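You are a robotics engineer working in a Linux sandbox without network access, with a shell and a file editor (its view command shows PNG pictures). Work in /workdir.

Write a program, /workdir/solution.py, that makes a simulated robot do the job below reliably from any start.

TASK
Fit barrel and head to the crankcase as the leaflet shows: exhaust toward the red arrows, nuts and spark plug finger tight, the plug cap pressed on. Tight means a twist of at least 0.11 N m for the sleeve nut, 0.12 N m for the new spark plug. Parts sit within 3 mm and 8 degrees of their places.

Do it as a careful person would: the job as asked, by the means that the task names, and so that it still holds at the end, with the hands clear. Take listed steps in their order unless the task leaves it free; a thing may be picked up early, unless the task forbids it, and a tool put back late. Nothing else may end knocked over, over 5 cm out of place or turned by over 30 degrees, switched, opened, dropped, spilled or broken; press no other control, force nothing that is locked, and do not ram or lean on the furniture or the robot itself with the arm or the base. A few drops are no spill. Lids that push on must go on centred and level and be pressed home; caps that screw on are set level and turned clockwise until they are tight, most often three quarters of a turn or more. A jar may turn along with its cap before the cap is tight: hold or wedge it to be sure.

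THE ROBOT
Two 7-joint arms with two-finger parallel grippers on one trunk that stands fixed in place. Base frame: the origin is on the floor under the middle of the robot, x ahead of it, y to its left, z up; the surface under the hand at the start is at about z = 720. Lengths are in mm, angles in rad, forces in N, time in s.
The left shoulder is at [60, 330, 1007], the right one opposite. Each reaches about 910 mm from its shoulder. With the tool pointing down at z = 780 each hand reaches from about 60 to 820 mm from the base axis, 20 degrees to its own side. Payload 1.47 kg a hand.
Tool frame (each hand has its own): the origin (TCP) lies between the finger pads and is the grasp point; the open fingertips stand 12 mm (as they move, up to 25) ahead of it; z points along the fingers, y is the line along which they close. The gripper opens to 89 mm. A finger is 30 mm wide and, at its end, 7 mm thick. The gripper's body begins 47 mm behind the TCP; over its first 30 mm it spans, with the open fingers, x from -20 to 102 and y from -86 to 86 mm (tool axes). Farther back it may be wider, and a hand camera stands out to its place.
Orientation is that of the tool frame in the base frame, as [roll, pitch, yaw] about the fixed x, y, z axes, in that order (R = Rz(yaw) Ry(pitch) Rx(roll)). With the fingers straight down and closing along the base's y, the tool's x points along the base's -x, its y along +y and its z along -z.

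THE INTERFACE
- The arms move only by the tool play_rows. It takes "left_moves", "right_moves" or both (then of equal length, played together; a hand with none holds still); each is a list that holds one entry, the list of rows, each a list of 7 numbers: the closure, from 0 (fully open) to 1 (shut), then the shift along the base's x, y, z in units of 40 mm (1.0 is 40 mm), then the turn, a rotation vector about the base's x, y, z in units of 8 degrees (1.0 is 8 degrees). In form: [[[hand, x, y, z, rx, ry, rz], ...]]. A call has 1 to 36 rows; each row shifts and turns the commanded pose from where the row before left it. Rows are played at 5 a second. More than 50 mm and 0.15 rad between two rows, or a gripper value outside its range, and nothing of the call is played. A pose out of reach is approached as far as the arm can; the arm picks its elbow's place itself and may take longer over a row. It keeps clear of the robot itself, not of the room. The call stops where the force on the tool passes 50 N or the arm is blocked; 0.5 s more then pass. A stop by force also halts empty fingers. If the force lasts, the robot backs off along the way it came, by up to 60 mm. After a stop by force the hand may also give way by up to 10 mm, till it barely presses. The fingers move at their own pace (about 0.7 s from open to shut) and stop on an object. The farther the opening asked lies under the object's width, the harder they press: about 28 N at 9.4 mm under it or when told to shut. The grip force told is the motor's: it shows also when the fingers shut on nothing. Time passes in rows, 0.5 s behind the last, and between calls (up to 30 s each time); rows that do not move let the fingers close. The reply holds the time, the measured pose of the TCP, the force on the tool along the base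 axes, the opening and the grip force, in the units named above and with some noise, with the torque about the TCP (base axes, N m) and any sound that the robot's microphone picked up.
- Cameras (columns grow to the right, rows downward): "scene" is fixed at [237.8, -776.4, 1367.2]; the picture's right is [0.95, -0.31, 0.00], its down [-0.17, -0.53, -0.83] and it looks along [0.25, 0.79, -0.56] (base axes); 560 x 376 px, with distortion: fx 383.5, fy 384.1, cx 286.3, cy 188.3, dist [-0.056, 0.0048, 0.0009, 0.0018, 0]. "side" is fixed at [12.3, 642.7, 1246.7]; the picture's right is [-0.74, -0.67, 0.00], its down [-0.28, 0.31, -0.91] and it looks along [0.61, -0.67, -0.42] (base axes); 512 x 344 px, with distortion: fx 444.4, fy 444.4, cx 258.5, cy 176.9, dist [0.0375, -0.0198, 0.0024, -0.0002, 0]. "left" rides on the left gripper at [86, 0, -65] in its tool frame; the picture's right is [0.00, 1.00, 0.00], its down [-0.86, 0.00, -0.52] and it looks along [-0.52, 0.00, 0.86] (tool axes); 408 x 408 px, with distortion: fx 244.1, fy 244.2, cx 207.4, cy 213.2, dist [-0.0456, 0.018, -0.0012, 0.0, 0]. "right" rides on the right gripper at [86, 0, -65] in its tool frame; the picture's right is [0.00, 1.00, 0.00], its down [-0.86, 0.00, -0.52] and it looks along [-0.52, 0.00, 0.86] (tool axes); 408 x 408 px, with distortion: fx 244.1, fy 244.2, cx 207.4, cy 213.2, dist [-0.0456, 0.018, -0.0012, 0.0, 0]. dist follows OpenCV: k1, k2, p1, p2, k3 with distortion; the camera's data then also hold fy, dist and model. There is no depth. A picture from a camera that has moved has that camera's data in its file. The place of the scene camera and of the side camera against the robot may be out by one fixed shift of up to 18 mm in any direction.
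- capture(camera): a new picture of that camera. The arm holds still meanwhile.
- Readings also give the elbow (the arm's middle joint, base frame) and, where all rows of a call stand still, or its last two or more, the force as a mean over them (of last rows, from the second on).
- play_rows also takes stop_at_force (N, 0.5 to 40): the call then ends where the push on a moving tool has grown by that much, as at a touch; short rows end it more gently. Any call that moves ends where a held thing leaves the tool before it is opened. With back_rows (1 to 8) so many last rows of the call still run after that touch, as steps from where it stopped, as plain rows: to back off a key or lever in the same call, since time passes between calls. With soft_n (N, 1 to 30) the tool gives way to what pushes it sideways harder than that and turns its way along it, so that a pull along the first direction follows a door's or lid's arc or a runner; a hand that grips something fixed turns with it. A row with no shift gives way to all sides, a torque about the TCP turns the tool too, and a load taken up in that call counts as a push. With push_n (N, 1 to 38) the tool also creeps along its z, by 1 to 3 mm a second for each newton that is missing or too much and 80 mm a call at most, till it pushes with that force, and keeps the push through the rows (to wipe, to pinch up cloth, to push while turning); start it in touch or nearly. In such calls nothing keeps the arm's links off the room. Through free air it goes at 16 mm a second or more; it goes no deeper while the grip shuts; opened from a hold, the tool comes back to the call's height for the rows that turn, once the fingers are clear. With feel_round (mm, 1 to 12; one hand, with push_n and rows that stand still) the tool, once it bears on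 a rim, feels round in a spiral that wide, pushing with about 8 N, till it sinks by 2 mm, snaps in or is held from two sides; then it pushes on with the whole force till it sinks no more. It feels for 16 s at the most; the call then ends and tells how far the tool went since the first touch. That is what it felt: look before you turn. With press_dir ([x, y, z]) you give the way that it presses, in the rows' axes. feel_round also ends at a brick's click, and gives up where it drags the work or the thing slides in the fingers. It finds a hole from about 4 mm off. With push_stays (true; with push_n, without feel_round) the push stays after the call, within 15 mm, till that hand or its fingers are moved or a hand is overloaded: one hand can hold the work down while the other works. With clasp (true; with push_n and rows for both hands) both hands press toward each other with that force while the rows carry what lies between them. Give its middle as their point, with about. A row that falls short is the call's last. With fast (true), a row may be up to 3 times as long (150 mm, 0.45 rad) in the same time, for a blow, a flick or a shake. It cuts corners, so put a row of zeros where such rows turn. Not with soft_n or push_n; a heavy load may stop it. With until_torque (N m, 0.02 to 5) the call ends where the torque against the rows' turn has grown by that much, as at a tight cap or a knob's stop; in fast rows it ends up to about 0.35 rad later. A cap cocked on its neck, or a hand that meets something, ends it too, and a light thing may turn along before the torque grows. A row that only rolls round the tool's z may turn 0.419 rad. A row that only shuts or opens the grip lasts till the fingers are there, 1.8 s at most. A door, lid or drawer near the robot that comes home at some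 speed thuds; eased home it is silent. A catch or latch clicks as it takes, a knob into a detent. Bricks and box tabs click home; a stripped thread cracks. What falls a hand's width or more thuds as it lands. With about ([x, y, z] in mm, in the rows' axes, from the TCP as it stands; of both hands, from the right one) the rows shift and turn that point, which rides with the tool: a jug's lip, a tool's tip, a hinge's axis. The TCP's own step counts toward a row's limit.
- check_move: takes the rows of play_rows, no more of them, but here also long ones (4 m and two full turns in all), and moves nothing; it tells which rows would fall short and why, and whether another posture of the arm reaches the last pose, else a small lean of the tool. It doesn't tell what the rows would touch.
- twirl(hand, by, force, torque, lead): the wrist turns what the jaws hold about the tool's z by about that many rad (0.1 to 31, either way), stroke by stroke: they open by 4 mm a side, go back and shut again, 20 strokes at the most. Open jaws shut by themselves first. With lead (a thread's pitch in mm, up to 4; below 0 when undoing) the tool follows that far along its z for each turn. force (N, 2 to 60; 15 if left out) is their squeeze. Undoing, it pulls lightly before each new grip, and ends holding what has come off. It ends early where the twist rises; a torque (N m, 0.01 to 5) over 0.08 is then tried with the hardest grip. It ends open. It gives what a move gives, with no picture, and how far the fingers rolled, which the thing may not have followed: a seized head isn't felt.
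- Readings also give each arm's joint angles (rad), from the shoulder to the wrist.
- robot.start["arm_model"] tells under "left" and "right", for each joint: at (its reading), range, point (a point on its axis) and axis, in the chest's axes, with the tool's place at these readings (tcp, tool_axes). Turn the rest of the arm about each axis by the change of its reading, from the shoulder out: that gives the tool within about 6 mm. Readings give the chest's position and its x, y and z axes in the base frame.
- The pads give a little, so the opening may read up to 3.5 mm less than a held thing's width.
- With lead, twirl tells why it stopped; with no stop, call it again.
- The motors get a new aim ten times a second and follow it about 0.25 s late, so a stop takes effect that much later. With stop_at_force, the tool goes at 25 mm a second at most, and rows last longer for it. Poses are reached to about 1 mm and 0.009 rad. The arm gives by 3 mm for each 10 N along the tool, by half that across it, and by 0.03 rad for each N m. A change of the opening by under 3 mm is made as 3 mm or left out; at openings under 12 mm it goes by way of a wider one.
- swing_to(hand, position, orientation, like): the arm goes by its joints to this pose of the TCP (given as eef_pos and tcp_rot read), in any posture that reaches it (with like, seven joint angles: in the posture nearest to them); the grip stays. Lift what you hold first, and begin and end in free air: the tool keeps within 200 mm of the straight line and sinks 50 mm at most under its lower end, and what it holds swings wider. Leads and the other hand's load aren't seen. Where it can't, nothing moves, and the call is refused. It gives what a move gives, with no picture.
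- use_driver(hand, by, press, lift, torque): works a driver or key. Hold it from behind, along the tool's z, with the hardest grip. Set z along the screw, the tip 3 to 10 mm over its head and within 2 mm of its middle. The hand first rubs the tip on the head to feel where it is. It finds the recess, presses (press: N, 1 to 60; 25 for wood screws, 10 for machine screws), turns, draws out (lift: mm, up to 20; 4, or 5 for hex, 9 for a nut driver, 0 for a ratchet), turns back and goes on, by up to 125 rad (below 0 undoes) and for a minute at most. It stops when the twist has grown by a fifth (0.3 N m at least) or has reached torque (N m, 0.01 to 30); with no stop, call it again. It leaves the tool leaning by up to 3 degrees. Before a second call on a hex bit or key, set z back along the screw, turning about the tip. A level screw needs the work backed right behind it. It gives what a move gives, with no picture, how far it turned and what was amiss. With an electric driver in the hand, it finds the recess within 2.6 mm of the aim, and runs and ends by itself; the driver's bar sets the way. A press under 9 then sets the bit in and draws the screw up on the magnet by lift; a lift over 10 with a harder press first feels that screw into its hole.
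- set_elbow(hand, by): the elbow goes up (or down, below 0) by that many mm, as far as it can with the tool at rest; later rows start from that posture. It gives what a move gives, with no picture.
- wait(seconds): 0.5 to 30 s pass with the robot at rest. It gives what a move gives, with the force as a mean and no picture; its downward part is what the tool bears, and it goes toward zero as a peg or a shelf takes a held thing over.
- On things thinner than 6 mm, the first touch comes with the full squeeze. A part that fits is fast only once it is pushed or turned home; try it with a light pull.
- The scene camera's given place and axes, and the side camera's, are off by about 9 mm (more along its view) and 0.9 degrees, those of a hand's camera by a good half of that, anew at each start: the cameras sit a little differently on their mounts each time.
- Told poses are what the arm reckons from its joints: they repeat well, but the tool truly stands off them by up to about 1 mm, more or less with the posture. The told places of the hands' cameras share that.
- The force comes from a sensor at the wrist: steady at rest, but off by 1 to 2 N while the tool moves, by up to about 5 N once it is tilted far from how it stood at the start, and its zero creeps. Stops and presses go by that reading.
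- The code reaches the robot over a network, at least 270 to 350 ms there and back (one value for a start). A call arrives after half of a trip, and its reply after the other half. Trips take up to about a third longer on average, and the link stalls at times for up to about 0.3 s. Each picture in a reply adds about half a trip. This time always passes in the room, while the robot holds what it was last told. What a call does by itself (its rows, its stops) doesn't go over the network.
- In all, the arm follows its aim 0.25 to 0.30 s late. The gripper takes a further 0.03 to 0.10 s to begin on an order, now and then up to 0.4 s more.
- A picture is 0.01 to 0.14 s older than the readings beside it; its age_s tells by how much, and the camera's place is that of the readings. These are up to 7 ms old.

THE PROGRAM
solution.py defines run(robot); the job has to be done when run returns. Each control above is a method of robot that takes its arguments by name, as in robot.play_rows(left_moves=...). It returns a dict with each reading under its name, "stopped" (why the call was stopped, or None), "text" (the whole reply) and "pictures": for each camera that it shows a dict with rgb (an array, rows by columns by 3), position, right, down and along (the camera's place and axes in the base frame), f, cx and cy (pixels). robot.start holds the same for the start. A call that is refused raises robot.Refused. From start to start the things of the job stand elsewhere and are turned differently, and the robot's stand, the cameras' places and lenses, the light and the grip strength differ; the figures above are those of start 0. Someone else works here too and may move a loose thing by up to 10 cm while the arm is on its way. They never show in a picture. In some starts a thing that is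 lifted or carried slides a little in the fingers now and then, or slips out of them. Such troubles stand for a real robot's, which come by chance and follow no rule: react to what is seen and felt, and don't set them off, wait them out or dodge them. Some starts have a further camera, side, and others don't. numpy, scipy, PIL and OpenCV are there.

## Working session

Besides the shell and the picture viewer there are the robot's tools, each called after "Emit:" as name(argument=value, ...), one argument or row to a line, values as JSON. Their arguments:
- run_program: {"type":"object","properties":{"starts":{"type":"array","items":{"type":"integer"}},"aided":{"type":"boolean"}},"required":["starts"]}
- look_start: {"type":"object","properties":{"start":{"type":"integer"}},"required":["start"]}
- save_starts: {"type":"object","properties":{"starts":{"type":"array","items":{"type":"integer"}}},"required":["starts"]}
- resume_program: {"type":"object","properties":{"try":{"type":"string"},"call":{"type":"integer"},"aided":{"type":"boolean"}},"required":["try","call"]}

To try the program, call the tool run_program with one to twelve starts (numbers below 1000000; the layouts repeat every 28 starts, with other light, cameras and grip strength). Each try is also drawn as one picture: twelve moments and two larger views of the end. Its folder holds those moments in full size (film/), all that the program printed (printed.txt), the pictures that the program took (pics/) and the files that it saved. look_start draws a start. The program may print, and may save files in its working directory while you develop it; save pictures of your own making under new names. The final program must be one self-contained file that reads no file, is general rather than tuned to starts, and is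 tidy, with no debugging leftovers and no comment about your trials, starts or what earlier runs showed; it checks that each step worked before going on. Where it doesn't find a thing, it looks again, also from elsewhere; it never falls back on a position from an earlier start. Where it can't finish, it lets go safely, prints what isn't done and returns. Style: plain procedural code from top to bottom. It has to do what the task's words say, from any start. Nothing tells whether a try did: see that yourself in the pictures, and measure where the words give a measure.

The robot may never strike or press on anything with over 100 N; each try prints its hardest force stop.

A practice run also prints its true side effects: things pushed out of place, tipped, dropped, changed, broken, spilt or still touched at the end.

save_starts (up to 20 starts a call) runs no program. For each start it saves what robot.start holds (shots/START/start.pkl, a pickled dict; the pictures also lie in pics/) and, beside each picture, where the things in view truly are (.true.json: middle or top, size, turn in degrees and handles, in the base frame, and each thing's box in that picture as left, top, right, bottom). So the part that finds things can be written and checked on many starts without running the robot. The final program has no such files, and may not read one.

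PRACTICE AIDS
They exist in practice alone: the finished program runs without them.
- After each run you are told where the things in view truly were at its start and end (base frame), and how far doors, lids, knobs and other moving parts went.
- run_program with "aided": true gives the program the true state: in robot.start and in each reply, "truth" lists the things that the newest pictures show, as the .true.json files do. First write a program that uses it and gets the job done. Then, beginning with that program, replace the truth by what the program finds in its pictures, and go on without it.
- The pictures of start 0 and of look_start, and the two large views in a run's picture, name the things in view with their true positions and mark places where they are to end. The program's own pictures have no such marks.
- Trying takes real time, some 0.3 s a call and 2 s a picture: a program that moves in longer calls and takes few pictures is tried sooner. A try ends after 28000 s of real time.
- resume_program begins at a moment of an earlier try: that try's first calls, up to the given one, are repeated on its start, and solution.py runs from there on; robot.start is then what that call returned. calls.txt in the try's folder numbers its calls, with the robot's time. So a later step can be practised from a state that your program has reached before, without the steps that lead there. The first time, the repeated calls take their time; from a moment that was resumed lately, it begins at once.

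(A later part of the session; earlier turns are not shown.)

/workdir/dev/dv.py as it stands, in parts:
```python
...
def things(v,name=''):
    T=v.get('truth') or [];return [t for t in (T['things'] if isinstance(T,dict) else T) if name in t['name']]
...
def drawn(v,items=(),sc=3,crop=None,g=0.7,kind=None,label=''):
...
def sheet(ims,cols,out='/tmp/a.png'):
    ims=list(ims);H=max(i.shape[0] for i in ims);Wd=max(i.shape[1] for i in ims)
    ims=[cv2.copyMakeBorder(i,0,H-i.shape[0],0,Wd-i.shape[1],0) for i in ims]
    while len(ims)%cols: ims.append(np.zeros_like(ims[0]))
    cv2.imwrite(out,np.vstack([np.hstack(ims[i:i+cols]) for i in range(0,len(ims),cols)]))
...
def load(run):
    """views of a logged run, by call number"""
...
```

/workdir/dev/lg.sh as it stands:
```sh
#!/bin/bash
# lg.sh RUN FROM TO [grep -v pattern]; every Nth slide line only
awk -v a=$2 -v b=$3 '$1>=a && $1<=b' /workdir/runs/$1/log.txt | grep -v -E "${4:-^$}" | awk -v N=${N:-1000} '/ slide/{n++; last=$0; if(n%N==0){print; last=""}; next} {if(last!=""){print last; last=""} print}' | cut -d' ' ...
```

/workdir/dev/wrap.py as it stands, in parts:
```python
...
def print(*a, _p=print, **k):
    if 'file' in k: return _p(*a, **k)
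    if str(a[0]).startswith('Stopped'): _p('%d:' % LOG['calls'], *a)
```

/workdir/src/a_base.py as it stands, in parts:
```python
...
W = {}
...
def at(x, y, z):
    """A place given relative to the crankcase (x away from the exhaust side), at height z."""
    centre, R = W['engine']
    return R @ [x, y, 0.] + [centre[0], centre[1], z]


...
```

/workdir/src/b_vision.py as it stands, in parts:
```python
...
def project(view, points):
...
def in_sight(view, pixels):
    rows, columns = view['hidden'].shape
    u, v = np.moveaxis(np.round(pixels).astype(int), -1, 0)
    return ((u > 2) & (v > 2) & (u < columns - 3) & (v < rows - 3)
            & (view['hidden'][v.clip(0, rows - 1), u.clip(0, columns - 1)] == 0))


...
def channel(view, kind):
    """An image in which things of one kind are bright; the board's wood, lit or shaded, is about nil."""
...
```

```bash
cd /workdir; cat src/b_vision.py
```

```text
# ---------------------------------------------------------------- pictures

def as_view(picture, hand=None):
    """A picture with its camera's place and axes; a hand's camera is placed by its measured mount."""
    u, _, v = np.linalg.svd(np.array([picture['right'], picture['down'], picture['along']], float).T)
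    view = dict(rgb=picture['rgb'].astype(np.float32), place=np.array(picture['position'], float), axes=u @ v,
                K=np.array([[picture['f'], 0, picture['cx']], [0, picture.get('fy', picture['f']), picture['cy']],
                            [0, 0, 1]]), dist=np.array(picture.get('dist', [0] * 5), float), hand=hand)
    view['hidden'] = np.zeros(view['rgb'].shape[:2], np.uint8)
    if hand:
        view['tool'], view['width'] = pose(hand), opening(hand)
        if hand in W['mount']:
            mount(view, *W['mount'][hand])
        hide_fingers(view)
    return view


def mount(view, place, axes):
    p, R = view['tool']
    view['place'], view['axes'] = p + R @ place, R @ axes


def hide_fingers(view):
    p, R = view['tool']
    half, end = view['width'] / 2, tip(view['width'])
    view['hidden'][:] = 0
    for side in (1, -1):
        for corners in (((0, 1), (7, 1), (0, 18), (7, 18)), ((0, 15), (12, 15), (0, 50), (12, 50)),
                        ((0, 42), (17, 42), (0, 70), (50, 70))):
            points = np.array([(x, side * (half + y), end - z) for x in (-15.5, 15.5) for y, z in corners])
            hull = cv2.convexHull(np.round(project(view, points @ R.T + p)).astype(np.int32))
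            cv2.fillConvexPoly(view['hidden'], hull, 1)
    view['hidden'] = cv2.dilate(view['hidden'], np.ones((5, 5), np.uint8))


def look(camera):
    return as_view(W['robot'].capture(camera=camera)['pictures'][camera], camera if camera in HANDS else None)


def project(view, points):
    local = (points - view['place']) @ view['axes']
    x, y = np.moveaxis(local[..., :2] / np.maximum(local[..., 2:], 5), -1, 0)
    k1, k2, p1, p2, k3 = view['dist']
    r2 = np.minimum(x * x + y * y, 3)
    scale, K = 1 + r2 * (k1 + r2 * (k2 + r2 * k3)), view['K']
    return np.stack([K[0, 0] * (x * scale + 2 * p1 * x * y + p2 * (r2 + 2 * x * x)) + K[0, 2],
                     K[1, 1] * (y * scale + p1 * (r2 + 2 * y * y) + 2 * p2 * x * y) + K[1, 2]], -1)


def on_level(view, pixels, z):
    """Where the rays through these pixels meet the height z."""
    flat = cv2.undistortPoints(np.reshape(pixels, (-1, 1, 2)).astype(float), view['K'], view['dist'])[:, 0]
    rays = np.c_[flat, np.ones(len(flat))] @ view['axes'].T
    return view['place'] + rays * ((z - view['place'][2]) / np.minimum(rays[:, 2], -1e-3))[:, None]


def in_sight(view, pixels):
    rows, columns = view['hidden'].shape
    u, v = np.moveaxis(np.round(pixels).astype(int), -1, 0)
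    return ((u > 2) & (v > 2) & (u < columns - 3) & (v < rows - 3)
            & (view['hidden'][v.clip(0, rows - 1), u.clip(0, columns - 1)] == 0))


def sample(image, pixels):
    return map_coordinates(image, [pixels[..., 1], pixels[..., 0]], order=1, mode='nearest')


def channel(view, kind):
    """An image in which things of one kind are bright; the board's wood, lit or shaded, is about nil."""
    if kind not in view:
        raw = np.moveaxis(view['rgb'], 2, 0)
        r, g, b = raw / W['wood'].get(view['hand'], WOOD)[:, None, None]
        glint = np.clip(2 * (raw[1] - 220), 0, 50) * np.clip((raw[1] - raw[2] - 30) / 20, 0, 1)
        view[kind] = {'light': lambda: 12 * np.sqrt(raw.mean(0)), 'white': lambda: 12 * np.sqrt(raw.min(0)),
                      'dark': lambda: -channel(view, 'light'), 'grey': lambda: (r + g + b) / 3,
                      'brass': lambda: (r + g) / 2 - b + glint, 'red': lambda: r - g, 'steel': lambda: b - r,
                      'green': lambda: 1.3 * g - r - 0.3 * b, 'orange': lambda: r - (g + b) / 2}[kind]()
    return view[kind]


def seen(view, kind, points):
    return sample(channel(view, kind), project(view, points))


def tint(view, kind, points):
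    """A colour channel's share of the brightness at these points."""
    return seen(view, kind, points).mean() / (seen(view, 'grey', points).mean() + 3)


WOOD = np.array([1.22, 1.03, 0.75], np.float32)


# ------------------------------------------------------------------ shapes
# A flat shape is rows of (point, outward direction) along level edges; a solid one is a list of convex pieces.

def line(a, b, out, count):
    share = (np.arange(count)[:, None] + 0.5) / count
    return np.c_[np.array(a) * (1 - share) + np.array(b) * share, np.tile(out, (count, 1))]


def ring(radius, z=0., count=24, middle=(0, 0, 0)):
    """A disc's edge, or with a negative radius a hole's."""
    out = turn(UP, (np.arange(count) + 0.5) * 360 / count)[:, :, 0]
    return np.c_[out * abs(radius) + middle + z * UP, out * np.sign(radius)]


def rectangle(half_x, half_y, corner, z=0., count=10):
    edges = []
    for k, (a, b) in enumerate([(half_x, half_y), (half_y, half_x)] * 2):
        side = line([a, corner - b + 1, z], [a, b - corner - 1, z], [1, 0, 0], count)
        if corner:
            side = np.vstack([side, ring(corner, z, 12, (a - corner, b - corner, 0))[:3]])
        edges.append((side.reshape(-1, 3) @ turn(UP, 90 * k).T).reshape(-1, 6))
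    return np.vstack(edges)


def stud_holes(z=0.):
    return np.vstack([ring(-4.3, z, 12, stud) for stud in STUDS])


def fin(start, end, y, z):
    count = max(2, int((end - start) / 5))
    ends = [[x, y, z, out, 0, 0] for x, out in ((start, -1), (end, 1)) if abs(x) != 22] * 2
    return np.vstack([line([start + 1, y + 1.2 * s, z], [end - 1, y + 1.2 * s, z], [0, s, 0], count)
                      for s in (1, -1)] + [ends])


def prism(profile, sides=20):
    """The convex body with these (radius, height) along its z."""
    out = turn(UP, np.arange(sides) * 360 / sides)[:, :, 0]
    return np.vstack([out * radius + z * UP for radius, z in profile])


def edge_points(view, shape, p, R):
    """Points of a shape's outline in its own frame, and the outward direction of each in the picture."""
    if not isinstance(shape, list):
        points, out = shape[:, :3] @ R.T + p, shape[:, 3:6] @ R.T
        pixels = project(view, points)
        along = shape[:, 6:] if shape.shape[1] > 6 else np.cross(shape[:, 3:6], UP)
        normal = unit(project(view, points + 0.2 * along @ R.T) - pixels)[:, ::-1] * [1, -1]
        return shape[:, :3], normal * np.sign(((project(view, points + 0.2 * out) - pixels) * normal).sum(1))[:, None]
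    corners = [project(view, piece @ R.T + p).astype(np.float32) for piece in shape]
    hulls = [cv2.convexHull(c, returnPoints=False)[:, 0] for c in corners]
    points, normals = [], []
    for k, (piece, pixels, hull) in enumerate(zip(shape, corners, hulls)):
        loop = np.r_[hull, hull[0]]
        sides = np.diff(pixels[loop], axis=0)
        way = np.r_[0, np.cumsum(np.linalg.norm(sides, axis=1))]
        marks = np.arange(0.5, way[-1], max(2., way[-1] / 90))
        side = np.searchsorted(way, marks) - 1
        share = ((marks - way[side]) / (way[side + 1] - way[side]))[:, None]
        spots = pixels[loop[side]] + share * sides[side]
        keep = [all(cv2.pointPolygonTest(corners[j][hulls[j]], tuple(map(float, spot)), True) < -1
                    for j in range(len(shape)) if j != k) for spot in spots]
        points.append((piece[loop[side]] * (1 - share) + piece[loop[side + 1]] * share)[keep])
        normals.append((unit(sides[side])[:, ::-1] * [1, -1])[keep])
    return np.vstack(points), np.vstack(normals)


def find_edges(view, kind, pixels, normals, span):
    """The steepest fall of a channel along each normal, and its strength; bright copper seems to reach a little too far."""
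    steps = np.arange(-span - 1, span + 1.01, 0.25)
    track = pixels[:, None] + steps[:, None] * normals[:, None]
    across = (normals[:, ::-1] * [1, -1])[:, None]
    values = sum(sample(channel(view, kind), track + k * across) for k in (-0.8, 0, 0.8)) / 3
    fall = (values[:, :-6] - values[:, 6:]) * in_sight(view, track[:, 3:-3])
    best = fall[:, 1:-1].argmax(1) + 1
    strength = fall[np.arange(len(best)), best]
    weight = np.maximum(fall - 0.5 * strength[:, None], 0) * (np.abs(np.arange(fall.shape[1]) - best[:, None]) <= 6)
    found = pixels + normals * ((weight * steps[3:-3]).sum(1) / (weight.sum(1) + 1e-9))[:, None]
    clean = (best > 1) & (best < fall.shape[1] - 2) & in_sight(view, found - normals) & in_sight(view, found + normals)
    return found - 0.7 * (kind == 'orange') * normals, strength * clean


def match(view, shape, kind, p, R, span):
    """Pairs points of the shape with edges in the picture; also tells how many were in sight."""
    points, normals = edge_points(view, shape, p, R)
    pixels = project(view, points @ R.T + p)
    shown = in_sight(view, pixels)
    if shown.sum() < 4:
        return points[:0], normals[:0], pixels[:0], 0
    found, strength = find_edges(view, kind, pixels[shown], normals[shown], span)
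    good = strength > max(0.25 * np.percentile(strength, 70), 1.5)
    return points[shown][good], normals[shown][good], found[good], shown.sum()


LEVEL = (20, 20, 0, 0, 0, 20)
FREE = (20, 20, 20, 20, 20, 20)


def fit(views, shape, kind, p, R, doubt=LEVEL, spans=(8, 5, 3, 2), basis=np.eye(3)):
    """Fits a shape's pose to pictures. doubt: how far (mm, degrees, in the basis) the guess may be out.

    Returns the place, the axes and the share of the outline in sight that lies on edges."""
    free = np.flatnonzero(doubt)
    doubt, x = np.array(doubt, float)[free], np.zeros(len(free))

    def moved(x):
        full = np.zeros(6)
        full[free] = x
        return p + basis @ full[:3], Rotation.from_rotvec(basis @ np.radians(full[3:])).as_matrix() @ R

    def misses(x):
        place, axes = moved(x)
        return np.concatenate([((project(view, points @ axes.T + place) - found) * normals).sum(1)
                               for view, (points, normals, found, _) in zip(views, pairs)])

    for span in spans:
        pairs = [match(view, shape, kind, *moved(x), span) for view in views]
        if sum(len(pair[0]) for pair in pairs) < 8:
            return (*moved(x), 0.)
        for _ in range(4):
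            miss = misses(x)
            J = np.array([misses(x + 0.02 * step) - miss for step in np.eye(len(x))]).T / 0.02
            weight = 1 / (1 + (miss / max(span / 5, 0.4)) ** 2)
            x = x - np.linalg.solve(J.T * weight @ J + np.diag(1 / doubt ** 2), J.T * weight @ miss + x / doubt ** 2)
    return (*moved(x), (np.abs(misses(x)) < 0.7).sum() / max(sum(pair[3] for pair in pairs), 12))


PLATE_EDGE = rectangle(75, 90, 0, count=25)
PLATE_BODY = [np.array([(x, y, z) for x in (-75., 75.) for y in (-90, 90) for z in (-8, 0)])]
BARREL = np.vstack([rectangle(44.9, 44.9, 16), ring(-23.4, count=40), stud_holes()])
BOSS = np.vstack([ring(13.7, 37.2, 40), ring(-7.15, 37.2, 30)])
HEAD = np.vstack([BOSS] + [fin(*sorted((s * 22, s * 43.7)), y, 27.6) for s in (1, -1) for y in (0, 7.96, -7.96)]
                 + [fin(a, b, s * y, z) for s in (1, -1) for a, b, y, z in (
                     (-19.8, 19.8, 15.9, 27.6), (34, 43.7, 15.9, 27.6), (-43.7, -34, 15.9, 27.6),
                     (-14.2, 14.2, 23.8, 27.6), (-15.2, 15.2, 32.8, 24.4), (-38, 38, 40.85, 24.4))])
WASHER = np.vstack([ring(8.4), ring(-4.4, count=16)])
NUT = [prism([(8.05, -17), (8.05, 17)], 6)]
PLUG = [prism([(5.2, -33.5), (5.3, -21.8)]), prism([(9.2, -21.8), (9.2, -14.8)]),
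        prism([(12.1, -14.8), (12.1, -4.8)], 6), prism([(5.7, -4.8), (5.4, 24), (3.5, 26.3)]),
        prism([(2.4, 26), (2.4, 33.5)])]
CAP = [prism([(9.6, -22.9), (10, -21.5), (10, 19), (6.5, 22.9)])]
INSULATOR = np.vstack([line([a, s * radius, 0], [b, s * radius, 0], [0, s, 0], count) for s in (1, -1)
                       for a, b, radius, count in ((-3, 24, 5.6, 12), (-14, -6, 11, 3))]
                      + [line([26, -4, 0], [26, 4, 0], [1, 0, 0], 3)])
LEAFLET_EDGE = line([0, -110, 0], [0, 110, 0], [-1, 0, 0], 60)


def gasket(half, corner, bore):
    return np.vstack([rectangle(half, half, corner), ring(-bore, count=40), stud_holes()])


def rod(radius, half):
    return (-radius, -radius, -half), (radius, radius, half)


# Each kind of part: its outline, the channel that shows it, its box, its width in the fingers and the opening asked of
# them (shut). The height of its origin when it rests on a top (rest), first meets what it slides onto (entry), is
# let go there (low) and is home. The force (N) that shows a miss at the entry, and the step and force to slide it down.
KINDS = {
    'base gasket': dict(shape=gasket(40, 12, 27.3), colour='green', box=((-40, -40, -1.5), (40, 40, 0)), width=80,
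                        shut=74, rest=1.5, entry=939.5, low=901, home=829.1, touch=2, step=10, push=3),
    'barrel': dict(shape=BARREL, colour='light', box=((-70, -45, -83), (45, 45, 0)), width=27,
                   shut=0, rest=83, entry=1010, low=BARREL_TOP, home=BARREL_TOP, touch=4, step=8, push=8),
    'head gasket': dict(shape=gasket(38, 11, 23.8), colour='orange', box=((-38, -38, -1.5), (38, 38, 0)), width=76,
                        shut=70, rest=1.5, entry=939.5, low=914.5, home=HEAD_FOOT, touch=2, step=10, push=3),
    'head': dict(shape=HEAD, colour='light', box=((-45, -45, 0), (45, 45, 37.2)), width=85,
                 shut=70, rest=0, entry=STUD_TOP, low=HEAD_FOOT, home=HEAD_FOOT, touch=3.5, step=8, push=7),
    'washer': dict(shape=WASHER, colour='steel', box=((-8.4, -8.4, -1.6), (8.4, 8.4, 0)), width=16.8,
                   shut=0, rest=1.6, entry=939.6, low=937.2, home=918.1, touch=2, step=1, push=2),
    'nut': dict(shape=NUT, colour='brass', box=rod(8, 17), width=16, radius=8, hold=10,
                shut=2, rest=7, entry=955, low=947.5, home=935.4, touch=2.5, step=1.5, push=3),
    'plug': dict(shape=PLUG, colour='steel', box=rod(12, 33.5), width=11.2, radius=12, hold=17,
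                 shut=0, rest=10.5, entry=973.5, low=967.5, home=961.8, touch=2.5, step=1, push=3),
    'cap': dict(shape=CAP, colour='red', box=rod(10, 25.5), width=20, radius=10, hold=9,
                shut=8, rest=10, entry=1018.2, low=991, home=988, touch=2.5, step=2, push=7)}


def finger_edges(width):
    """The straight edges that the two fingers show to the hand's camera, in the tool frame."""
    half, end, edges = width / 2, tip(width), []
    for side in ([1, 1, 1], [1, -1, 1]):
        for a, b, out, count in (((10, 0.11, -2.14), (-8, 0.11, -2.14), (0, -1, 0), 12),
                                 ((-14.93, 0.13, -8), (-14.93, 0.13, -27), (0, -1, 0), 12),
                                 ((15.61, 6.8, -7), (15.61, 6.8, -16), (0, 1, 0), 10),
                                 ((14.76, 3, -2.44), (14.76, 6, -2.44), (0, 0, 1), 8),
                                 ((7.62, 13.75, -20), (7.62, 13.75, -35), (0, 1, 0), 10)):
            a, b = (np.add(point, [0, half, end]) * side for point in (a, b))
            edges.append(np.c_[line(a, b, np.multiply(out, side), count), np.tile(unit(b - a), (count, 1))])
    return np.vstack(edges)


def mount_from_fingers(view):
    """The camera's place and axes in the tool frame, from where it sees the fingers, and how well they fit."""
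    p, R = view['tool']
    own = dict(view, place=R.T @ (view['place'] - p), axes=R.T @ view['axes'], hidden=0 * view['hidden'])
    shape, ray = finger_edges(view['width']), unit(15 * UP - own['place'])
    guesses = [fit([own], shape, 'dark', far * ray + high * np.cross(ray, [0, 1, 0]) + [0, side, 0], np.eye(3),
                   (8, 8, 8, 0, 0, 0), (9, 6, 3)) for far in (-14, -5, 5, 14) for high in (-5, 0, 5) for side in (-4, 4)]
    best = max(guesses, key=lambda guess: guess[2])[0]
    shifted, turned, score = fit([own], shape, 'dark', best, np.eye(3), (8, 8, 8, 1.5, 1.5, 1.5), (4, 2, 2))
    return turned.T @ (own['place'] - shifted), turned.T @ own['axes'], score
```

```bash
cd /workdir; cat src/a_base.py
```

```text
import cv2
import numpy as np
from scipy.ndimage import map_coordinates
from scipy.sparse.csgraph import dijkstra
from scipy.spatial.transform import Rotation

HANDS = ('left', 'right')
UP = np.array([0., 0., 1.])
OPEN = 88.8
CAMERA = np.array([86., 0., -65.])
STILL = (np.zeros(3), np.zeros(3))

# Heights in the base frame (mm).
BENCH, BOARD, PLATE, DECK, STUD_TOP = 720., 732., 740., 827.6, 938.
BARREL_TOP, HEAD_FOOT = 901., 902.8
STUDS = np.array([(27., 27., 0.), (27., -27., 0.), (-27., 27., 0.), (-27., -27., 0.)])

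# Where the board's rails and pegs, fixed relative to the crankcase, hold a thin part's top.
RAILS = [(70, y, 745.5) for y in range(115, 330, 10)]
HOLDERS = {'base gasket': RAILS, 'head gasket': RAILS, 'washer': [(70, y, 743.6) for y in (-160, -210, -260, -310)]}

# What is known of the robot and the room; filled in as the job goes on.
W = {}


class Trouble(Exception):
    """A step did not work out; it may be tried again."""


# ---------------------------------------------------------------- geometry

def turn(axis, degrees):
    return Rotation.from_rotvec(np.multiply.outer(np.radians(degrees), axis)).as_matrix()


def rotvec(R):
    return Rotation.from_matrix(R).as_rotvec()


def unit(v):
    return v / (np.linalg.norm(v, axis=-1, keepdims=True) + 1e-12)


def heading(v):
    return np.degrees(np.arctan2(v[1], v[0]))


def align(a, b):
    """The shortest turn that takes direction a to b."""
    axis = np.cross(a, b)
    return Rotation.from_rotvec(unit(axis) * np.arctan2(np.linalg.norm(axis), a @ b)).as_matrix()


def tool(yaw, tilt=0.):
    """Fingers down, camera on the side that yaw points to; a tilt leans the fingers that way."""
    return turn(UP, yaw) @ turn([0, -1, 0], tilt) @ np.diag([1., -1., -1.])


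def tip(width):
    """How far the fingertips stand ahead of the TCP at this opening."""
    return np.sqrt(55 ** 2 - (width / 2 - 8.935) ** 2) - 29.84


def at(x, y, z):
    """A place given relative to the crankcase (x away from the exhaust side), at height z."""
    centre, R = W['engine']
    return R @ [x, y, 0.] + [centre[0], centre[1], z]


# -------------------------------------------------------------- kinematics

def learn_arms(start):
    chest, axes = np.array(start['chest position']), np.array(start['chest axes']).T
    W['arm'] = {}
    for hand in HANDS:
        model = start['arm_model'][hand]
        axis = unit(np.array(model['axis']) @ axes.T)
        cross = np.cross(np.eye(3), axis[:, None])
        low, high = np.array(model['range']).T
        W['arm'][hand] = dict(at=np.array(model['at']), low=low + 0.03, high=high - 0.03, axis=axis, cross=cross,
                              square=cross @ cross, point=np.array(model['point']) @ axes.T + chest,
                              tcp=axes @ model['tcp'] + chest, R=axes @ np.array(model['tool_axes']).T)


def shoulder(hand):
    return W['arm'][hand]['point'][0]


def forward(hand, q):
    """Tool places and axes, joint places and axes, for rows of joint angles."""
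    arm = W['arm'][hand]
    change = (q - arm['at'])[:, :, None, None]
    turns = np.eye(3) + np.sin(change) * arm['cross'] + (1 - np.cos(change)) * arm['square']
    R, shift = np.tile(np.eye(3), (len(q), 1, 1)), np.zeros((len(q), 3))
    points, axes = np.empty((2, len(q), 7, 3))
    for i in range(7):
        points[:, i], axes[:, i] = R @ arm['point'][i] + shift, R @ arm['axis'][i]
        R = R @ turns[:, i]
        shift = points[:, i] - R @ arm['point'][i]
    return R @ arm['tcp'] + shift, R @ arm['R'], points, axes


def strain(hand, q):
    """How awkward postures are (elbow or wrist rolled, joints near their ends), and the slope of that."""
    arm = W['arm'][hand]
    weight, off = np.array([0, 0, 1., 0, 0.5, 0, 0.02]), q - [0, 0, -0.3, 0, 0, 0, 0]
    over = np.maximum(q - arm['high'] + 0.45, 0) + np.minimum(q - arm['low'] - 0.3, 0)
    return (weight * off ** 2 + 6 * over ** 2).sum(1), weight * off + 6 * over


def inverse(hand, p, R, q=None, steps=12):
    """Joint angles for rows of poses, and how far they fall short: as rows would move from q, else the easiest."""
    arm = W['arm'][hand]
    free = q is None
    if free:
        out = p - shoulder(hand)
        q = np.tile([0, 0.2, -0.3, 1.7, 0, 1.0, 0], (len(p), 1))
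        q[:, 0] = np.arctan2(out[:, 1], out[:, 0]) * arm['axis'][0, 2] + 0.3
        _, seed, _, axes = forward(hand, q)
        twist = seed.transpose(0, 2, 1) @ R
        q[:, 6] = np.arctan2(twist[:, 1, 0] - twist[:, 0, 1], twist[:, 0, 0] + twist[:, 1, 1])
        q[:, 6] *= np.sign(axes[0, 6] @ seed[0, :, 2])
        steps = 36
    q = np.array(np.broadcast_to(q, (len(p), 7)))
    for step in range(steps + 1):
        here, Rh, points, axes = forward(hand, q)
        error = np.c_[p - here, 300 * rotvec(R @ Rh.transpose(0, 2, 1))]
        if step == steps or (not free and np.abs(error).max() < 0.05):
            break
        J = np.concatenate([np.cross(axes, here[:, None] - points), 300 * axes], 2)
        damped = J.transpose(0, 2, 1) @ J + np.eye(6) * (30 + 40 * np.linalg.norm(error, axis=1))[:, None, None]
        pull = -0.3 * strain(hand, q)[1] if free and 4 < step < steps - 8 else 0 * q
        change = pull + (J @ np.linalg.solve(damped, (error - np.einsum('nj,njk->nk', pull, J))[..., None]))[..., 0]
        q = q + change * np.minimum(1, 0.4 / (np.abs(change).max(1, keepdims=True) + 1e-9))
        if free and step < 12:
            q[:, 6] = (q[:, 6] + np.pi) % (2 * np.pi) - np.pi
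        else:
            q = np.clip(q, arm['low'], arm['high'])
    return q, np.linalg.norm(error, axis=1)


def usable(hand, q, bend=0.6):
    """Whether postures leave room for small corrections: the elbow not straight, no joint at its end."""
    arm = W['arm'][hand]
    return (q[:, 3] > bend) & (q > arm['low'] + 0.06).all(1) & (q < arm['high'] - 0.06).all(1)


# -------------------------------------------------------------- clearances

def block(centre, half_x, half_y, top, bottom=0., corner=0., R=None):
    """An upright box with rounded corners, lined up with the crankcase unless R is given."""
    R = W['engine'][1] if R is None else R
    return [centre[0], centre[1], R[0, 0], R[1, 0], half_x - corner, half_y - corner, corner, bottom, top]


def fixtures():
    """The board and what is fixed on and around it, by name."""
    found = {'bench': block(at(0, 0, 0), 2000, 2000, BENCH),
             'board': block(at(-30, 0, 0), 165, 390, BOARD),
             'plate': block(at(0, 0, 0), 75, 90, PLATE),
             'case': block(at(0, 0, 0), 54, 42, DECK, corner=12),
             'shaft': block(at(0, -6, 0), 12, 74, 792, 760),
             'shelf': block(at(450, 25, 0), 257, 385, 850, 805),
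             'on shelf': block(at(500, 25, 0), 255, 385, 1050, 805),
             'left clutter': block(at(100, 800, 0), 300, 290, 930),
             'right clutter': block(at(0, -900, 0), 300, 290, 830),
             'far clutter': block(at(400, -600, 0), 260, 260, 790, corner=70),
             'stand': block([-100, 0], 250, 700, 750, R=np.eye(3)),
             'post': block([-100, 0], 40, 40, 1600, R=np.eye(3)),
             'holder': block(at(-57, -180, 0), 12, 12, 749, corner=12)}
    for k, (x, y) in enumerate([(1, 0), (-1, 0), (0, 1), (0, -1)]):
        found['jig %d' % k] = block(at(81 * x, 96 * y, 0), 5 + 16 * abs(y), 5 + 16 * abs(x), 739)
        found['peg %d' % k] = block(at(*HOLDERS['washer'][k]), 6, 6, 743, corner=6)
    edge, R = W['leaflet'] or (at(158, 110, 0), W['engine'][1])
    for top, below in ((875, 850), (905, 875), (945, 905), (1000, 945), (1070, 1000), (1160, 1070)):
        found['leaflet %d' % top] = block(edge + R @ [98 + (below - 850) / 3, 85, 0], 100, 220, top, 850, R=R)
    for hand in HANDS:
        found[hand + ' arm base'] = block(shoulder(hand), 70, 70, 1080, corner=70)
    for y, half in ((185, 32.5), (300, 31)):
        for side in (half, -half):
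            found['rail %s' % side] = block(at(70 + side, y, 0), 3, half - 2.5, 744)
    return found


def part_block(part):
    p, R, kind = part['p'], part['R'], KINDS[part['kind']]
    if 'radius' not in kind:
        (x0, y0, _), (x1, y1, z1) = kind['box']
        return block(p + R @ [(x0 + x1) / 2, 0, 0], (x1 - x0) / 2, (y1 - y0) / 2, p[2] + z1, corner=8, R=R)
    half, radius, rise, run = kind['box'][1][2], kind['radius'], abs(R[2, 2]), np.hypot(*R[:2, 2])
    return block(p, half * run + radius * rise, radius, p[2] + half * rise + radius * run, corner=2,
                 R=turn(UP, heading(R[:, 2])))


def obstacles(without=None, unseen=True):
    """The fixtures, the engine as far as it is built, the loose parts but for one, and room not yet looked into."""
    loose = [part_block(part) for part in W['loose'] if part is not without]
    return np.array([*W['fixtures'].values(), *sum(W['built'].values(), []), *loose, *W['unseen'] * unseen])


def other_arm(hand, q=None):
    """Blocks round the other arm, as it stands or in posture q."""
    p, _, points, _ = (v[0] for v in forward(other(hand), (joints(other(hand)) if q is None else q)[None]))
    balls = [(p + 95 * UP, 125)] + [(points[3] + share * (points[end] - points[3]), 75)
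                                    for end in (1, 4) for share in (0, 0.35, 0.7, 1)]
    return np.array([block(middle, r, r, middle[2] + r, middle[2] - r, r, np.eye(3)) for middle, r in balls])


def gaps(balls, radii, blocks, far=40.):
    """For sets of balls (sets, balls, 3), the gap that each ball leaves to the nearest block, if that is not far."""
    low, high = balls.min((0, 1)) - radii.max() - far, balls.max((0, 1)) + radii.max() + far
    least = np.full(balls.shape[:2], far + radii.max(), np.float32)
    x, y, z = np.moveaxis(balls.astype(np.float32), 2, 0)
    for cx, cy, cos, sin, hx, hy, corner, bottom, top in blocks.astype(np.float32):
        size = np.array([abs(cos) * hx + abs(sin) * hy, abs(sin) * hx + abs(cos) * hy]) + corner
        if top < low[2] or np.any([cx, cy] + size < low[:2]) or np.any([cx, cy] - size > high[:2]):
            continue
        a = np.abs((x - cx) * cos + (y - cy) * sin) - hx
        b = np.abs((y - cy) * cos - (x - cx) * sin) - hy
        side = np.hypot(np.maximum(a, 0), np.maximum(b, 0)) + np.minimum(np.maximum(a, b), 0) - corner
        over = np.maximum(z - top, bottom - z)
        least = np.minimum(least, np.hypot(np.maximum(side, 0), np.maximum(over, 0))
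                           + np.minimum(np.maximum(side, over), 0))
    return least - radii


def hand_balls(width):
    """Balls (x, y, z, radius; tool frame) that cover the gripper; all but the fingers' include a margin."""
    half, end, swing = width / 2, tip(width), 0.85 * (1 - width / OPEN)
    balls = [(x, half + y, end - z, 0) for x in (-15, -7.5, 0, 7.5, 15)
             for y, z in ((0, 0), (7, 0), (7, 7), (12, 14), (12, 24), (12, 36), (0, 12))]
    root = np.array([half + 9, end - 46])
    bend = [28 + 52 * np.cos(swing) - 23 * np.sin(swing), -92 + 52 * np.sin(swing) + 23 * np.cos(swing)]
    balls += [(0, *(root + t * (bend - root)), r) for t, r in ((0, 15), (0.5, 13), (1, 13))]
    balls += [(0, 34, -70, 28), (0, 26, -100, 35), (0, 16, -135, 41), (0, 48, -54, 11), (-46, 12, -90, 16),
              (-46, 12, -114, 16), (14, 22, -55, 13), (-14, 22, -55, 13)]
    balls += [(x, -y, z, r) for x, y, z, r in balls]
    balls += [(0, 0, -70, 28), (94, 0, -83, 29), (62, 0, -108, 14), (0, 0, -175, 48), (0, 0, -215, 48),
              (0, 0, -255, 50)]
    return np.array(balls, float)


def load_balls(hand):
    """Balls (tool frame) over the faces of what the hand holds."""
    held = W['held']
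    if not held or held['hand'] != hand:
        return np.zeros((0, 4))
    grid = np.meshgrid(*[np.linspace(a, b, int((b - a) / 24) + 2) for a, b in zip(*KINDS[held['kind']]['box'])])
    points = np.stack(grid, -1).reshape(-1, 3) @ held['R'].T + held['p']
    return np.c_[points, np.zeros(len(points))]


def hand_gap(p, R, balls, blocks):
    return gaps(p[:, None] + balls[:, :3] @ R.transpose(0, 2, 1), balls[:, 3], blocks).min(1)


def arm_gap(hand, q, blocks):
    points = forward(hand, q)[2]
    share = np.linspace(0, 1, 5)[:, None]
    balls = points[:, None, 4] * (1 - share) + points[:, None, 3] * share
    return gaps(balls, np.array([68., 60, 60, 62, 70]), blocks).min(1)


# ------------------------------------------------------------------ moving

def other(hand):
    return HANDS[hand == HANDS[0]]


def pose(hand):
    now = W['now']
    return np.array(now[hand + '_eef_pos'], float), Rotation.from_euler('xyz', now[hand + '_tcp_rot']).as_matrix()


def joints(hand):
    return np.array(W['now'][hand + '_joint angles'], float)


def opening(hand):
    return W['now'][hand + '_gripper_width']


def felt(hand):
    """The force on the tool; a mean, where the last call gave one."""
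    return np.array(W['now'].get(hand + '_mean force', W['now'][hand + '_contact_force']), float)


def call(name, **arguments):
    try:
        W['now'] = getattr(W['robot'], name)(**arguments)
    except W['robot'].Refused as refusal:
        raise Trouble('%s was refused: %s' % (name, refusal))
    W['heard'] += str(W['now'].get('heard', ''))
    return W['now']['stopped']


def play(hand, steps, **options):
    """Plays steps of (shift in mm, rotation vector in rad); returns why they were stopped, if so."""
    closure = float(np.clip(1 - W['asked'][hand] / OPEN, 0, 1))
    rows = [[closure, *map(float, np.divide(d, 40)), *map(float, np.degrees(v) / 8)] for d, v in steps]
    for first in range(0, len(rows), 36):
        if call('play_rows', **{hand + '_moves': [rows[first:first + 36]]}, **options):
            break
    return W['now']['stopped']


def jaws(hand, width):
    W['asked'][hand] = width
    play(hand, [STILL] * 2)


def move(hand, p, R=None, step=30., **options):
    """A straight move; returns why it was stopped, if so."""
    here, Rh = pose(hand)
    d, v = p - here, np.zeros(3) if R is None else rotvec(R @ Rh.T)
    n = int(max(1, np.ceil(np.linalg.norm(d) / step), np.ceil(np.linalg.norm(v) / 0.12)))
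    return play(hand, [(d / n, v / n)] * n, **options)


def shift(hand, d, **options):
    return move(hand, pose(hand)[0] + d, **options)


def must_move(hand, p, R=None, **options):
    stopped = move(hand, p, R, **options)
    if stopped or np.linalg.norm(pose(hand)[0] - p) > 8:
        raise Trouble('the %s hand did not get where it was sent (%s)' % (hand, stopped))


def settle(hand, point, place, R, within=0.4):
    """Brings a point of the tool frame to a place as exactly as the joints' steps allow."""
    zero = felt(hand)
    for attempt in range(14):
        if np.linalg.norm(felt(hand) - zero) > 12:
            raise Trouble('the %s hand is held up' % hand)
        p, Rh = pose(hand)
        error = place - p - Rh @ point
        angle = rotvec(R @ Rh.T)
        if np.hypot(*error[:2]) < within * (1 + attempt / 14) and abs(error[2]) < 0.7 and np.abs(angle).max() < 0.006:
            return
        if attempt == 0:
            must_move(hand, place - R @ point, R, step=15)
        else:
            dither = W['dice'].normal(0, 0.001, 3)
            must_move(hand, p + 0.7 * error, Rotation.from_rotvec(0.6 * angle + dither).as_matrix() @ Rh)


def swing(hand, q, p=None, R=None, splits=2):
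    """A joint move to posture q; a wide one is made in parts, so that it keeps to the way that was checked."""
    way, axes = forward(hand, np.linspace(joints(hand), q, 9))[:2]
    goal, Rg = (way[-1], axes[-1]) if p is None else (p, R)
    wide = (np.linalg.norm(way - np.linspace(way[0], way[-1], 9), axis=1).max() > 140
            or way[:, 2].min() < min(way[0, 2], way[-1, 2]) - 30)
    if not (wide and splits):
        try:
            stopped = call('swing_to', hand=hand, position=goal.tolist(), like=q.tolist(),
                           orientation=Rotation.from_matrix(Rg).as_euler('xyz').tolist())
        except Trouble:
            if not splits:
                raise
        else:
            if stopped or np.linalg.norm(pose(hand)[0] - goal) > (25 if p is None else 8):
                raise Trouble('the %s arm did not get where it was sent (%s)' % (hand, stopped))
            return
    swing(hand, (joints(hand) + q) / 2, splits=splits - 1)
    swing(hand, q, p, R, splits - 1)


def posture_gaps(hand, q, balls, blocks):
    return np.minimum(hand_gap(*forward(hand, q)[:2], balls, blocks), arm_gap(hand, q, blocks))


def free_way(hand, a, b, balls, blocks):
    """Whether a joint move keeps its distance from all blocks; near its two ends a smaller one will do."""
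    length = np.abs(b - a).max()
    way = np.linspace(0, 1, int(length / 0.03) + 4)
    gap = posture_gaps(hand, a + np.outer(way, b - a), balls, blocks)
    return np.all(gap >= np.minimum(18, np.minimum(gap[0] + 40 * length * way, gap[-1] + 40 * length * (1 - way)) - 2))


def headroom(hand, q, balls, blocks):
    """How far straight up from posture q the hand has the most room for a swing, and the posture there."""
    lifts = np.arange(0., 81, 8)
    p, R = forward(hand, np.tile(q, (len(lifts), 1)))[:2]
    above, short = inverse(hand, p + np.outer(lifts, UP), R, q)
    gap = posture_gaps(hand, above, balls, blocks)
    open_way = np.cumprod((lifts == 0) | (short < 0.5) & usable(hand, above) & (gap > min(gap[0] - 1, 3)))
    best = np.argmax(np.where(open_way, np.minimum(gap, 22) - lifts / 50, -np.inf))
    return lifts[best], above[best]


def nearby(hand, seeds, away, twist=0.):
    """Postures near these, with the tool shifted by away and turned a little by lot."""
    places, axes = forward(hand, seeds)[:2]
    places += away
    places[:, 2] = np.minimum(places[:, 2], 1170)
    return inverse(hand, places, Rotation.from_rotvec(W['dice'].normal(0, twist, away.shape)).as_matrix() @ axes, seeds, 15)[0]


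def way_out(hand, q, balls, blocks):
    """Postures that lead from q in short steps toward more room and height."""
    steps = [q]
    for _ in range(10):
        near = nearby(hand, np.tile(steps[-1], (100, 1)), W['dice'].normal(0, 25, (100, 3)), 0.08)
        worth = np.minimum(posture_gaps(hand, near, balls, blocks), 25) + forward(hand, near)[0][:, 2] / 12
        best = [k for k in np.argsort(-worth) if usable(hand, near[k:k + 1])][:12]
        steps += [next((near[k] for k in best if free_way(hand, steps[-1], near[k], balls, blocks)), steps[-1])]
    return steps[1:]


def find_way(hand, start, goal, balls, blocks, tight):
    """The stops of the shortest free way between two postures, over postures drawn by lot; None if there is none."""
    dice = W['dice']
    ways_out = [way_out(hand, q, balls, blocks) if tight else [q] for q in (start, goal)]
    seeds = np.linspace(ways_out[0][-1], ways_out[1][-1], 5)[dice.choice(5, 150, p=[0.3, 0.1, 0.2, 0.1, 0.3])]
    away = dice.random((150, 1)) * UP - dice.random((150, 1)) * forward(hand, seeds)[1][:, :, 2]
    away = unit(away + dice.normal(0, 0.35, (150, 3))) * dice.uniform(4, 17, (150, 1)) ** 2
    stops = np.vstack([W['home'][hand], nearby(hand, seeds, away)])
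    stops = stops[usable(hand, stops) & (posture_gaps(hand, stops, balls, blocks) > 8)]
    stops = np.vstack([start, goal, stops, *ways_out * tight])
    low = np.maximum(1060 - forward(hand, stops)[0][:, 2], 0) / 150
    lengths, checked = np.abs(stops[:, None] - stops).max(2) * (1 + low[:, None] + low) + 0.7, set()
    while len(checked) < 400 + 800 * tight:
        before, way = dijkstra(lengths, indices=1, return_predecessors=True)[1], [0]
        if before[0] < 0:
            break
        while way[-1] != 1:
            way.append(before[way[-1]])
        for a, b in sorted(set(zip(way, way[1:])) - checked, key=min):
            checked |= {(a, b)}
            if not free_way(hand, stops[a], stops[b], balls, blocks):
                lengths[a, b] = lengths[b, a] = np.inf
                break
        else:
            return stops[way[1:-1]]
    return None


def travel(hand, q, p=None, R=None):
    """Takes the arm to posture q (that of pose p, R); it leaves and enters tight places straight up and down."""
    blocks = np.vstack([obstacles(), other_arm(hand)])
    balls = np.vstack([hand_balls(max(opening(hand), 12)), load_balls(hand)])
    if free_way(hand, joints(hand), q, balls, blocks):
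        return swing(hand, q, p, R)
    lift, _ = headroom(hand, joints(hand), balls, blocks)
    drop, above = (0, q) if p is None else headroom(hand, q, balls, blocks)
    if lift:
        must_move(hand, pose(hand)[0] + lift * UP, step=15)
    for attempt in range(4):
        stops = find_way(hand, joints(hand), above, balls, blocks, attempt > 0)
        if stops is not None:
            for stop in stops:
                swing(hand, stop)
            swing(hand, above, None if p is None else p + drop * UP, R)
            return must_move(hand, p, R, step=15) if drop else None
    raise Trouble('no free way for the %s arm' % hand)


def park(hand):
    if np.abs(joints(hand) - W['home'][hand]).max() > 0.25:
        travel(hand, W['home'][hand])
```

```bash
cd /workdir; cat > /tmp/q.py <<'E'
exec(open('/workdir/dev/dv.py').read())
ims=[]
for s in (841,845,857,859):
    V=load('041_start%d'%s); ks=sorted(V)
    last=None
    for k in ks[::-1]:
        t=things(V[k],'barrel')
        if t and V[k]['hand']:
            uv=project(V[k],np.array(t[0]['centre']))
            if 80<uv[0]<330 and 80<uv[1]<250:
                last=k;break
    t=things(V[last],'barrel')[0]
    print(s,last,{k:v for k,v in t.items()}, (np.array(t['centre'])-at(0,0,0))@W['engine'][1])
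    ims.append(drawn(V[last],sc=1.5,label=str(s)))
sheet(ims,2)
E
python /tmp/q.py
```

```text
841 237 {'name': 'cylinder barrel', 'centre': [378.0, 532.0, 781.0], 'size': [90.0, 115.0, 83.0], 'yaw': 80.0, 'tilt': 39, 'foot_top_z': [720.0, 841.0]} [-14.54 206.48 781.  ]
845 194 {'name': 'cylinder barrel', 'centre': [459.0, 259.0, 777.0], 'size': [90.0, 115.0, 83.0], 'yaw': 33.0, 'tilt': 90, 'foot_top_z': [732.0, 822.0]} [-84.53 184.32 777.  ]
857 197 {'name': 'cylinder barrel', 'centre': [521.0, 86.0, 775.0], 'size': [90.0, 115.0, 83.0], 'yaw': -12.0, 'tilt': 32, 'foot_top_z': [706.0, 843.0]} [-122.22  111.31  775.  ]
859 194 {'name': 'cylinder barrel', 'centre': [497.0, 196.0, 782.0], 'size': [90.0, 115.0, 83.0], 'yaw': 12.0, 'tilt': 69, 'foot_top_z': [725.0, 839.0]} [  5.06 170.1  782.  ]
```

View /tmp/a.png

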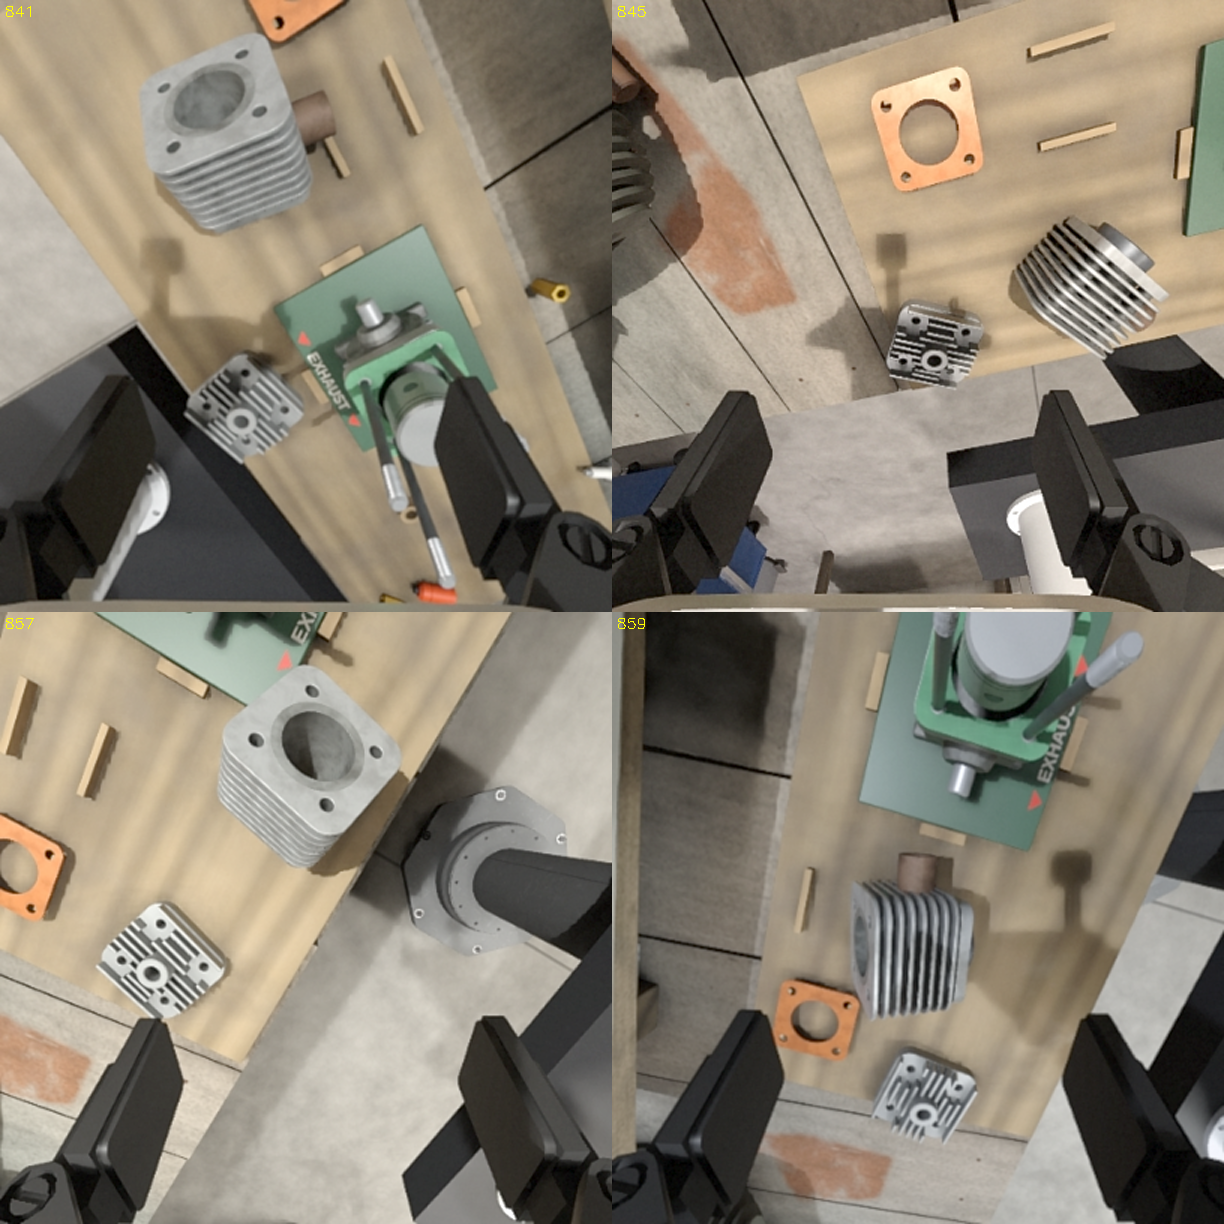

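```bash
cd /workdir; cat > /tmp/q.py <<'E'
exec(open('/workdir/dev/dv.py').read())
ims=[]
for s in (841,845,857,859):
    V=load('041_start%d'%s); ks=[k for k in sorted(V) if 'survey' in V[k]['where']][-12:]
    c=np.array([t for k in ks for t in things(V[k],'barrel')][-1]['centre'])
    good=[k for k in ks if in_sight(V[k],project(V[k],c))]
    print(s,len(ks),good,[np.round((V[k]['place']-c)).tolist() for k in good])
    for k in good[:4]:
        v=V[k]; v['t']=120*channel(v,'steel')/(channel(v,'grey')+10)-30
        u,w=project(v,c)
        ims.append(np.vstack([drawn(v,sc=1.5,crop=(100,u,w),label='%d %d'%(s,k)),drawn(v,sc=1.5,crop=(100,u,w),kind='t')]))
sheet(ims,8)
im=cv2.imread('/tmp/a.png');cv2.imwrite('/tmp/a.png',cv2.resize(im,None,fx=.75,fy=.75,interpolation=cv2.INTER_AREA))
E
python /tmp/q.py; W=170 dev/lg.sh 041_start845 86 95
```

```text
841 12 [213, 215, 221, 224, 226, 233, 237] [[-12.0, 83.0, 281.0], [167.0, -106.0, 280.0], [-87.0, -324.0, 262.0], [-92.0, 131.0, 279.0], [-84.0, -75.0, 280.0], [120.0, 123.0, 280.0], [15.0, -56.0, 280.0]]
845 12 [175, 177, 186, 188, 194, 196, 198] [[73.0, 71.0, 291.0], [230.0, -141.0, 291.0], [-17.0, 115.0, 292.0], [-9.0, -69.0, 291.0], [175.0, 117.0, 291.0], [88.0, -348.0, 291.0], [66.0, -47.0, 290.0]]
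857 12 [184, 193, 195, 197, 205, 208, 211] [[99.0, 165.0, 285.0], [45.0, -170.0, 286.0], [-19.0, 208.0, 285.0], [-17.0, 28.0, 284.0], [192.0, 208.0, 285.0], [169.0, -256.0, 289.0], [108.0, -1.0, 288.0]]
859 12 [170, 172, 174, 178, 182, 190, 192, 194] [[-51.0, 72.0, 277.0], [102.0, -65.0, 276.0], [105.0, -258.0, 277.0], [-88.0, -237.0, 276.0], [-128.0, -77.0, 277.0], [86.0, 178.0, 278.0], [-2.0, -328.0, 277.0], [11.0, -82.0, 277.0]]
86 l [432 225.2 845.9] [0 0.1 0.7] -0.01 w41.5/0 settle<take 
87 l [431.8 226.8 845.6] [-0.5 0.1 0.1] 0.00 w41.5/0 settle<take 
89 l [431.7 226.3 815.3] [-0.3 0.1 0] 0.01 w41.5/0 slide<take 
90 l [432.4 225.9 815.8] [0.9 -0.8 0.1] -0.05 w26.4/26 jaws<take 
91 l [431 227 851.9] [-0.5 0.1 -6.8] -0.01 w26.4/27 take 
92 look l measure_load<measure_load<put_on 
92 load barrel [419.5 256.6 851.4] tilt 1 by [-0.3 0.2 0.3] [0.1 -0.2 0.1] 0.90 0.90 TRUE [-10.5 -4.6 -42.4] 0
93 l [431 226.6 921.8] [-0.7 0.2 -6.6] -0.01 w26.4/26 travel<put_on 
94 l [515.4 132.8 992.8] [-0.5 0 0.2] -0.01 w0.0/21 travel<put_on stopped : the held thing left the tool
94 TROUBLE the left arm did not get where it was sent (stopped (left hand): the held thing left the tool; the commanded pose is now the measured one) travel<put_on
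95 l [514.9 132.7 992.3] [-0.4 0.1 0.2] 0.00 w0.0/21 get_clear<recover 
```

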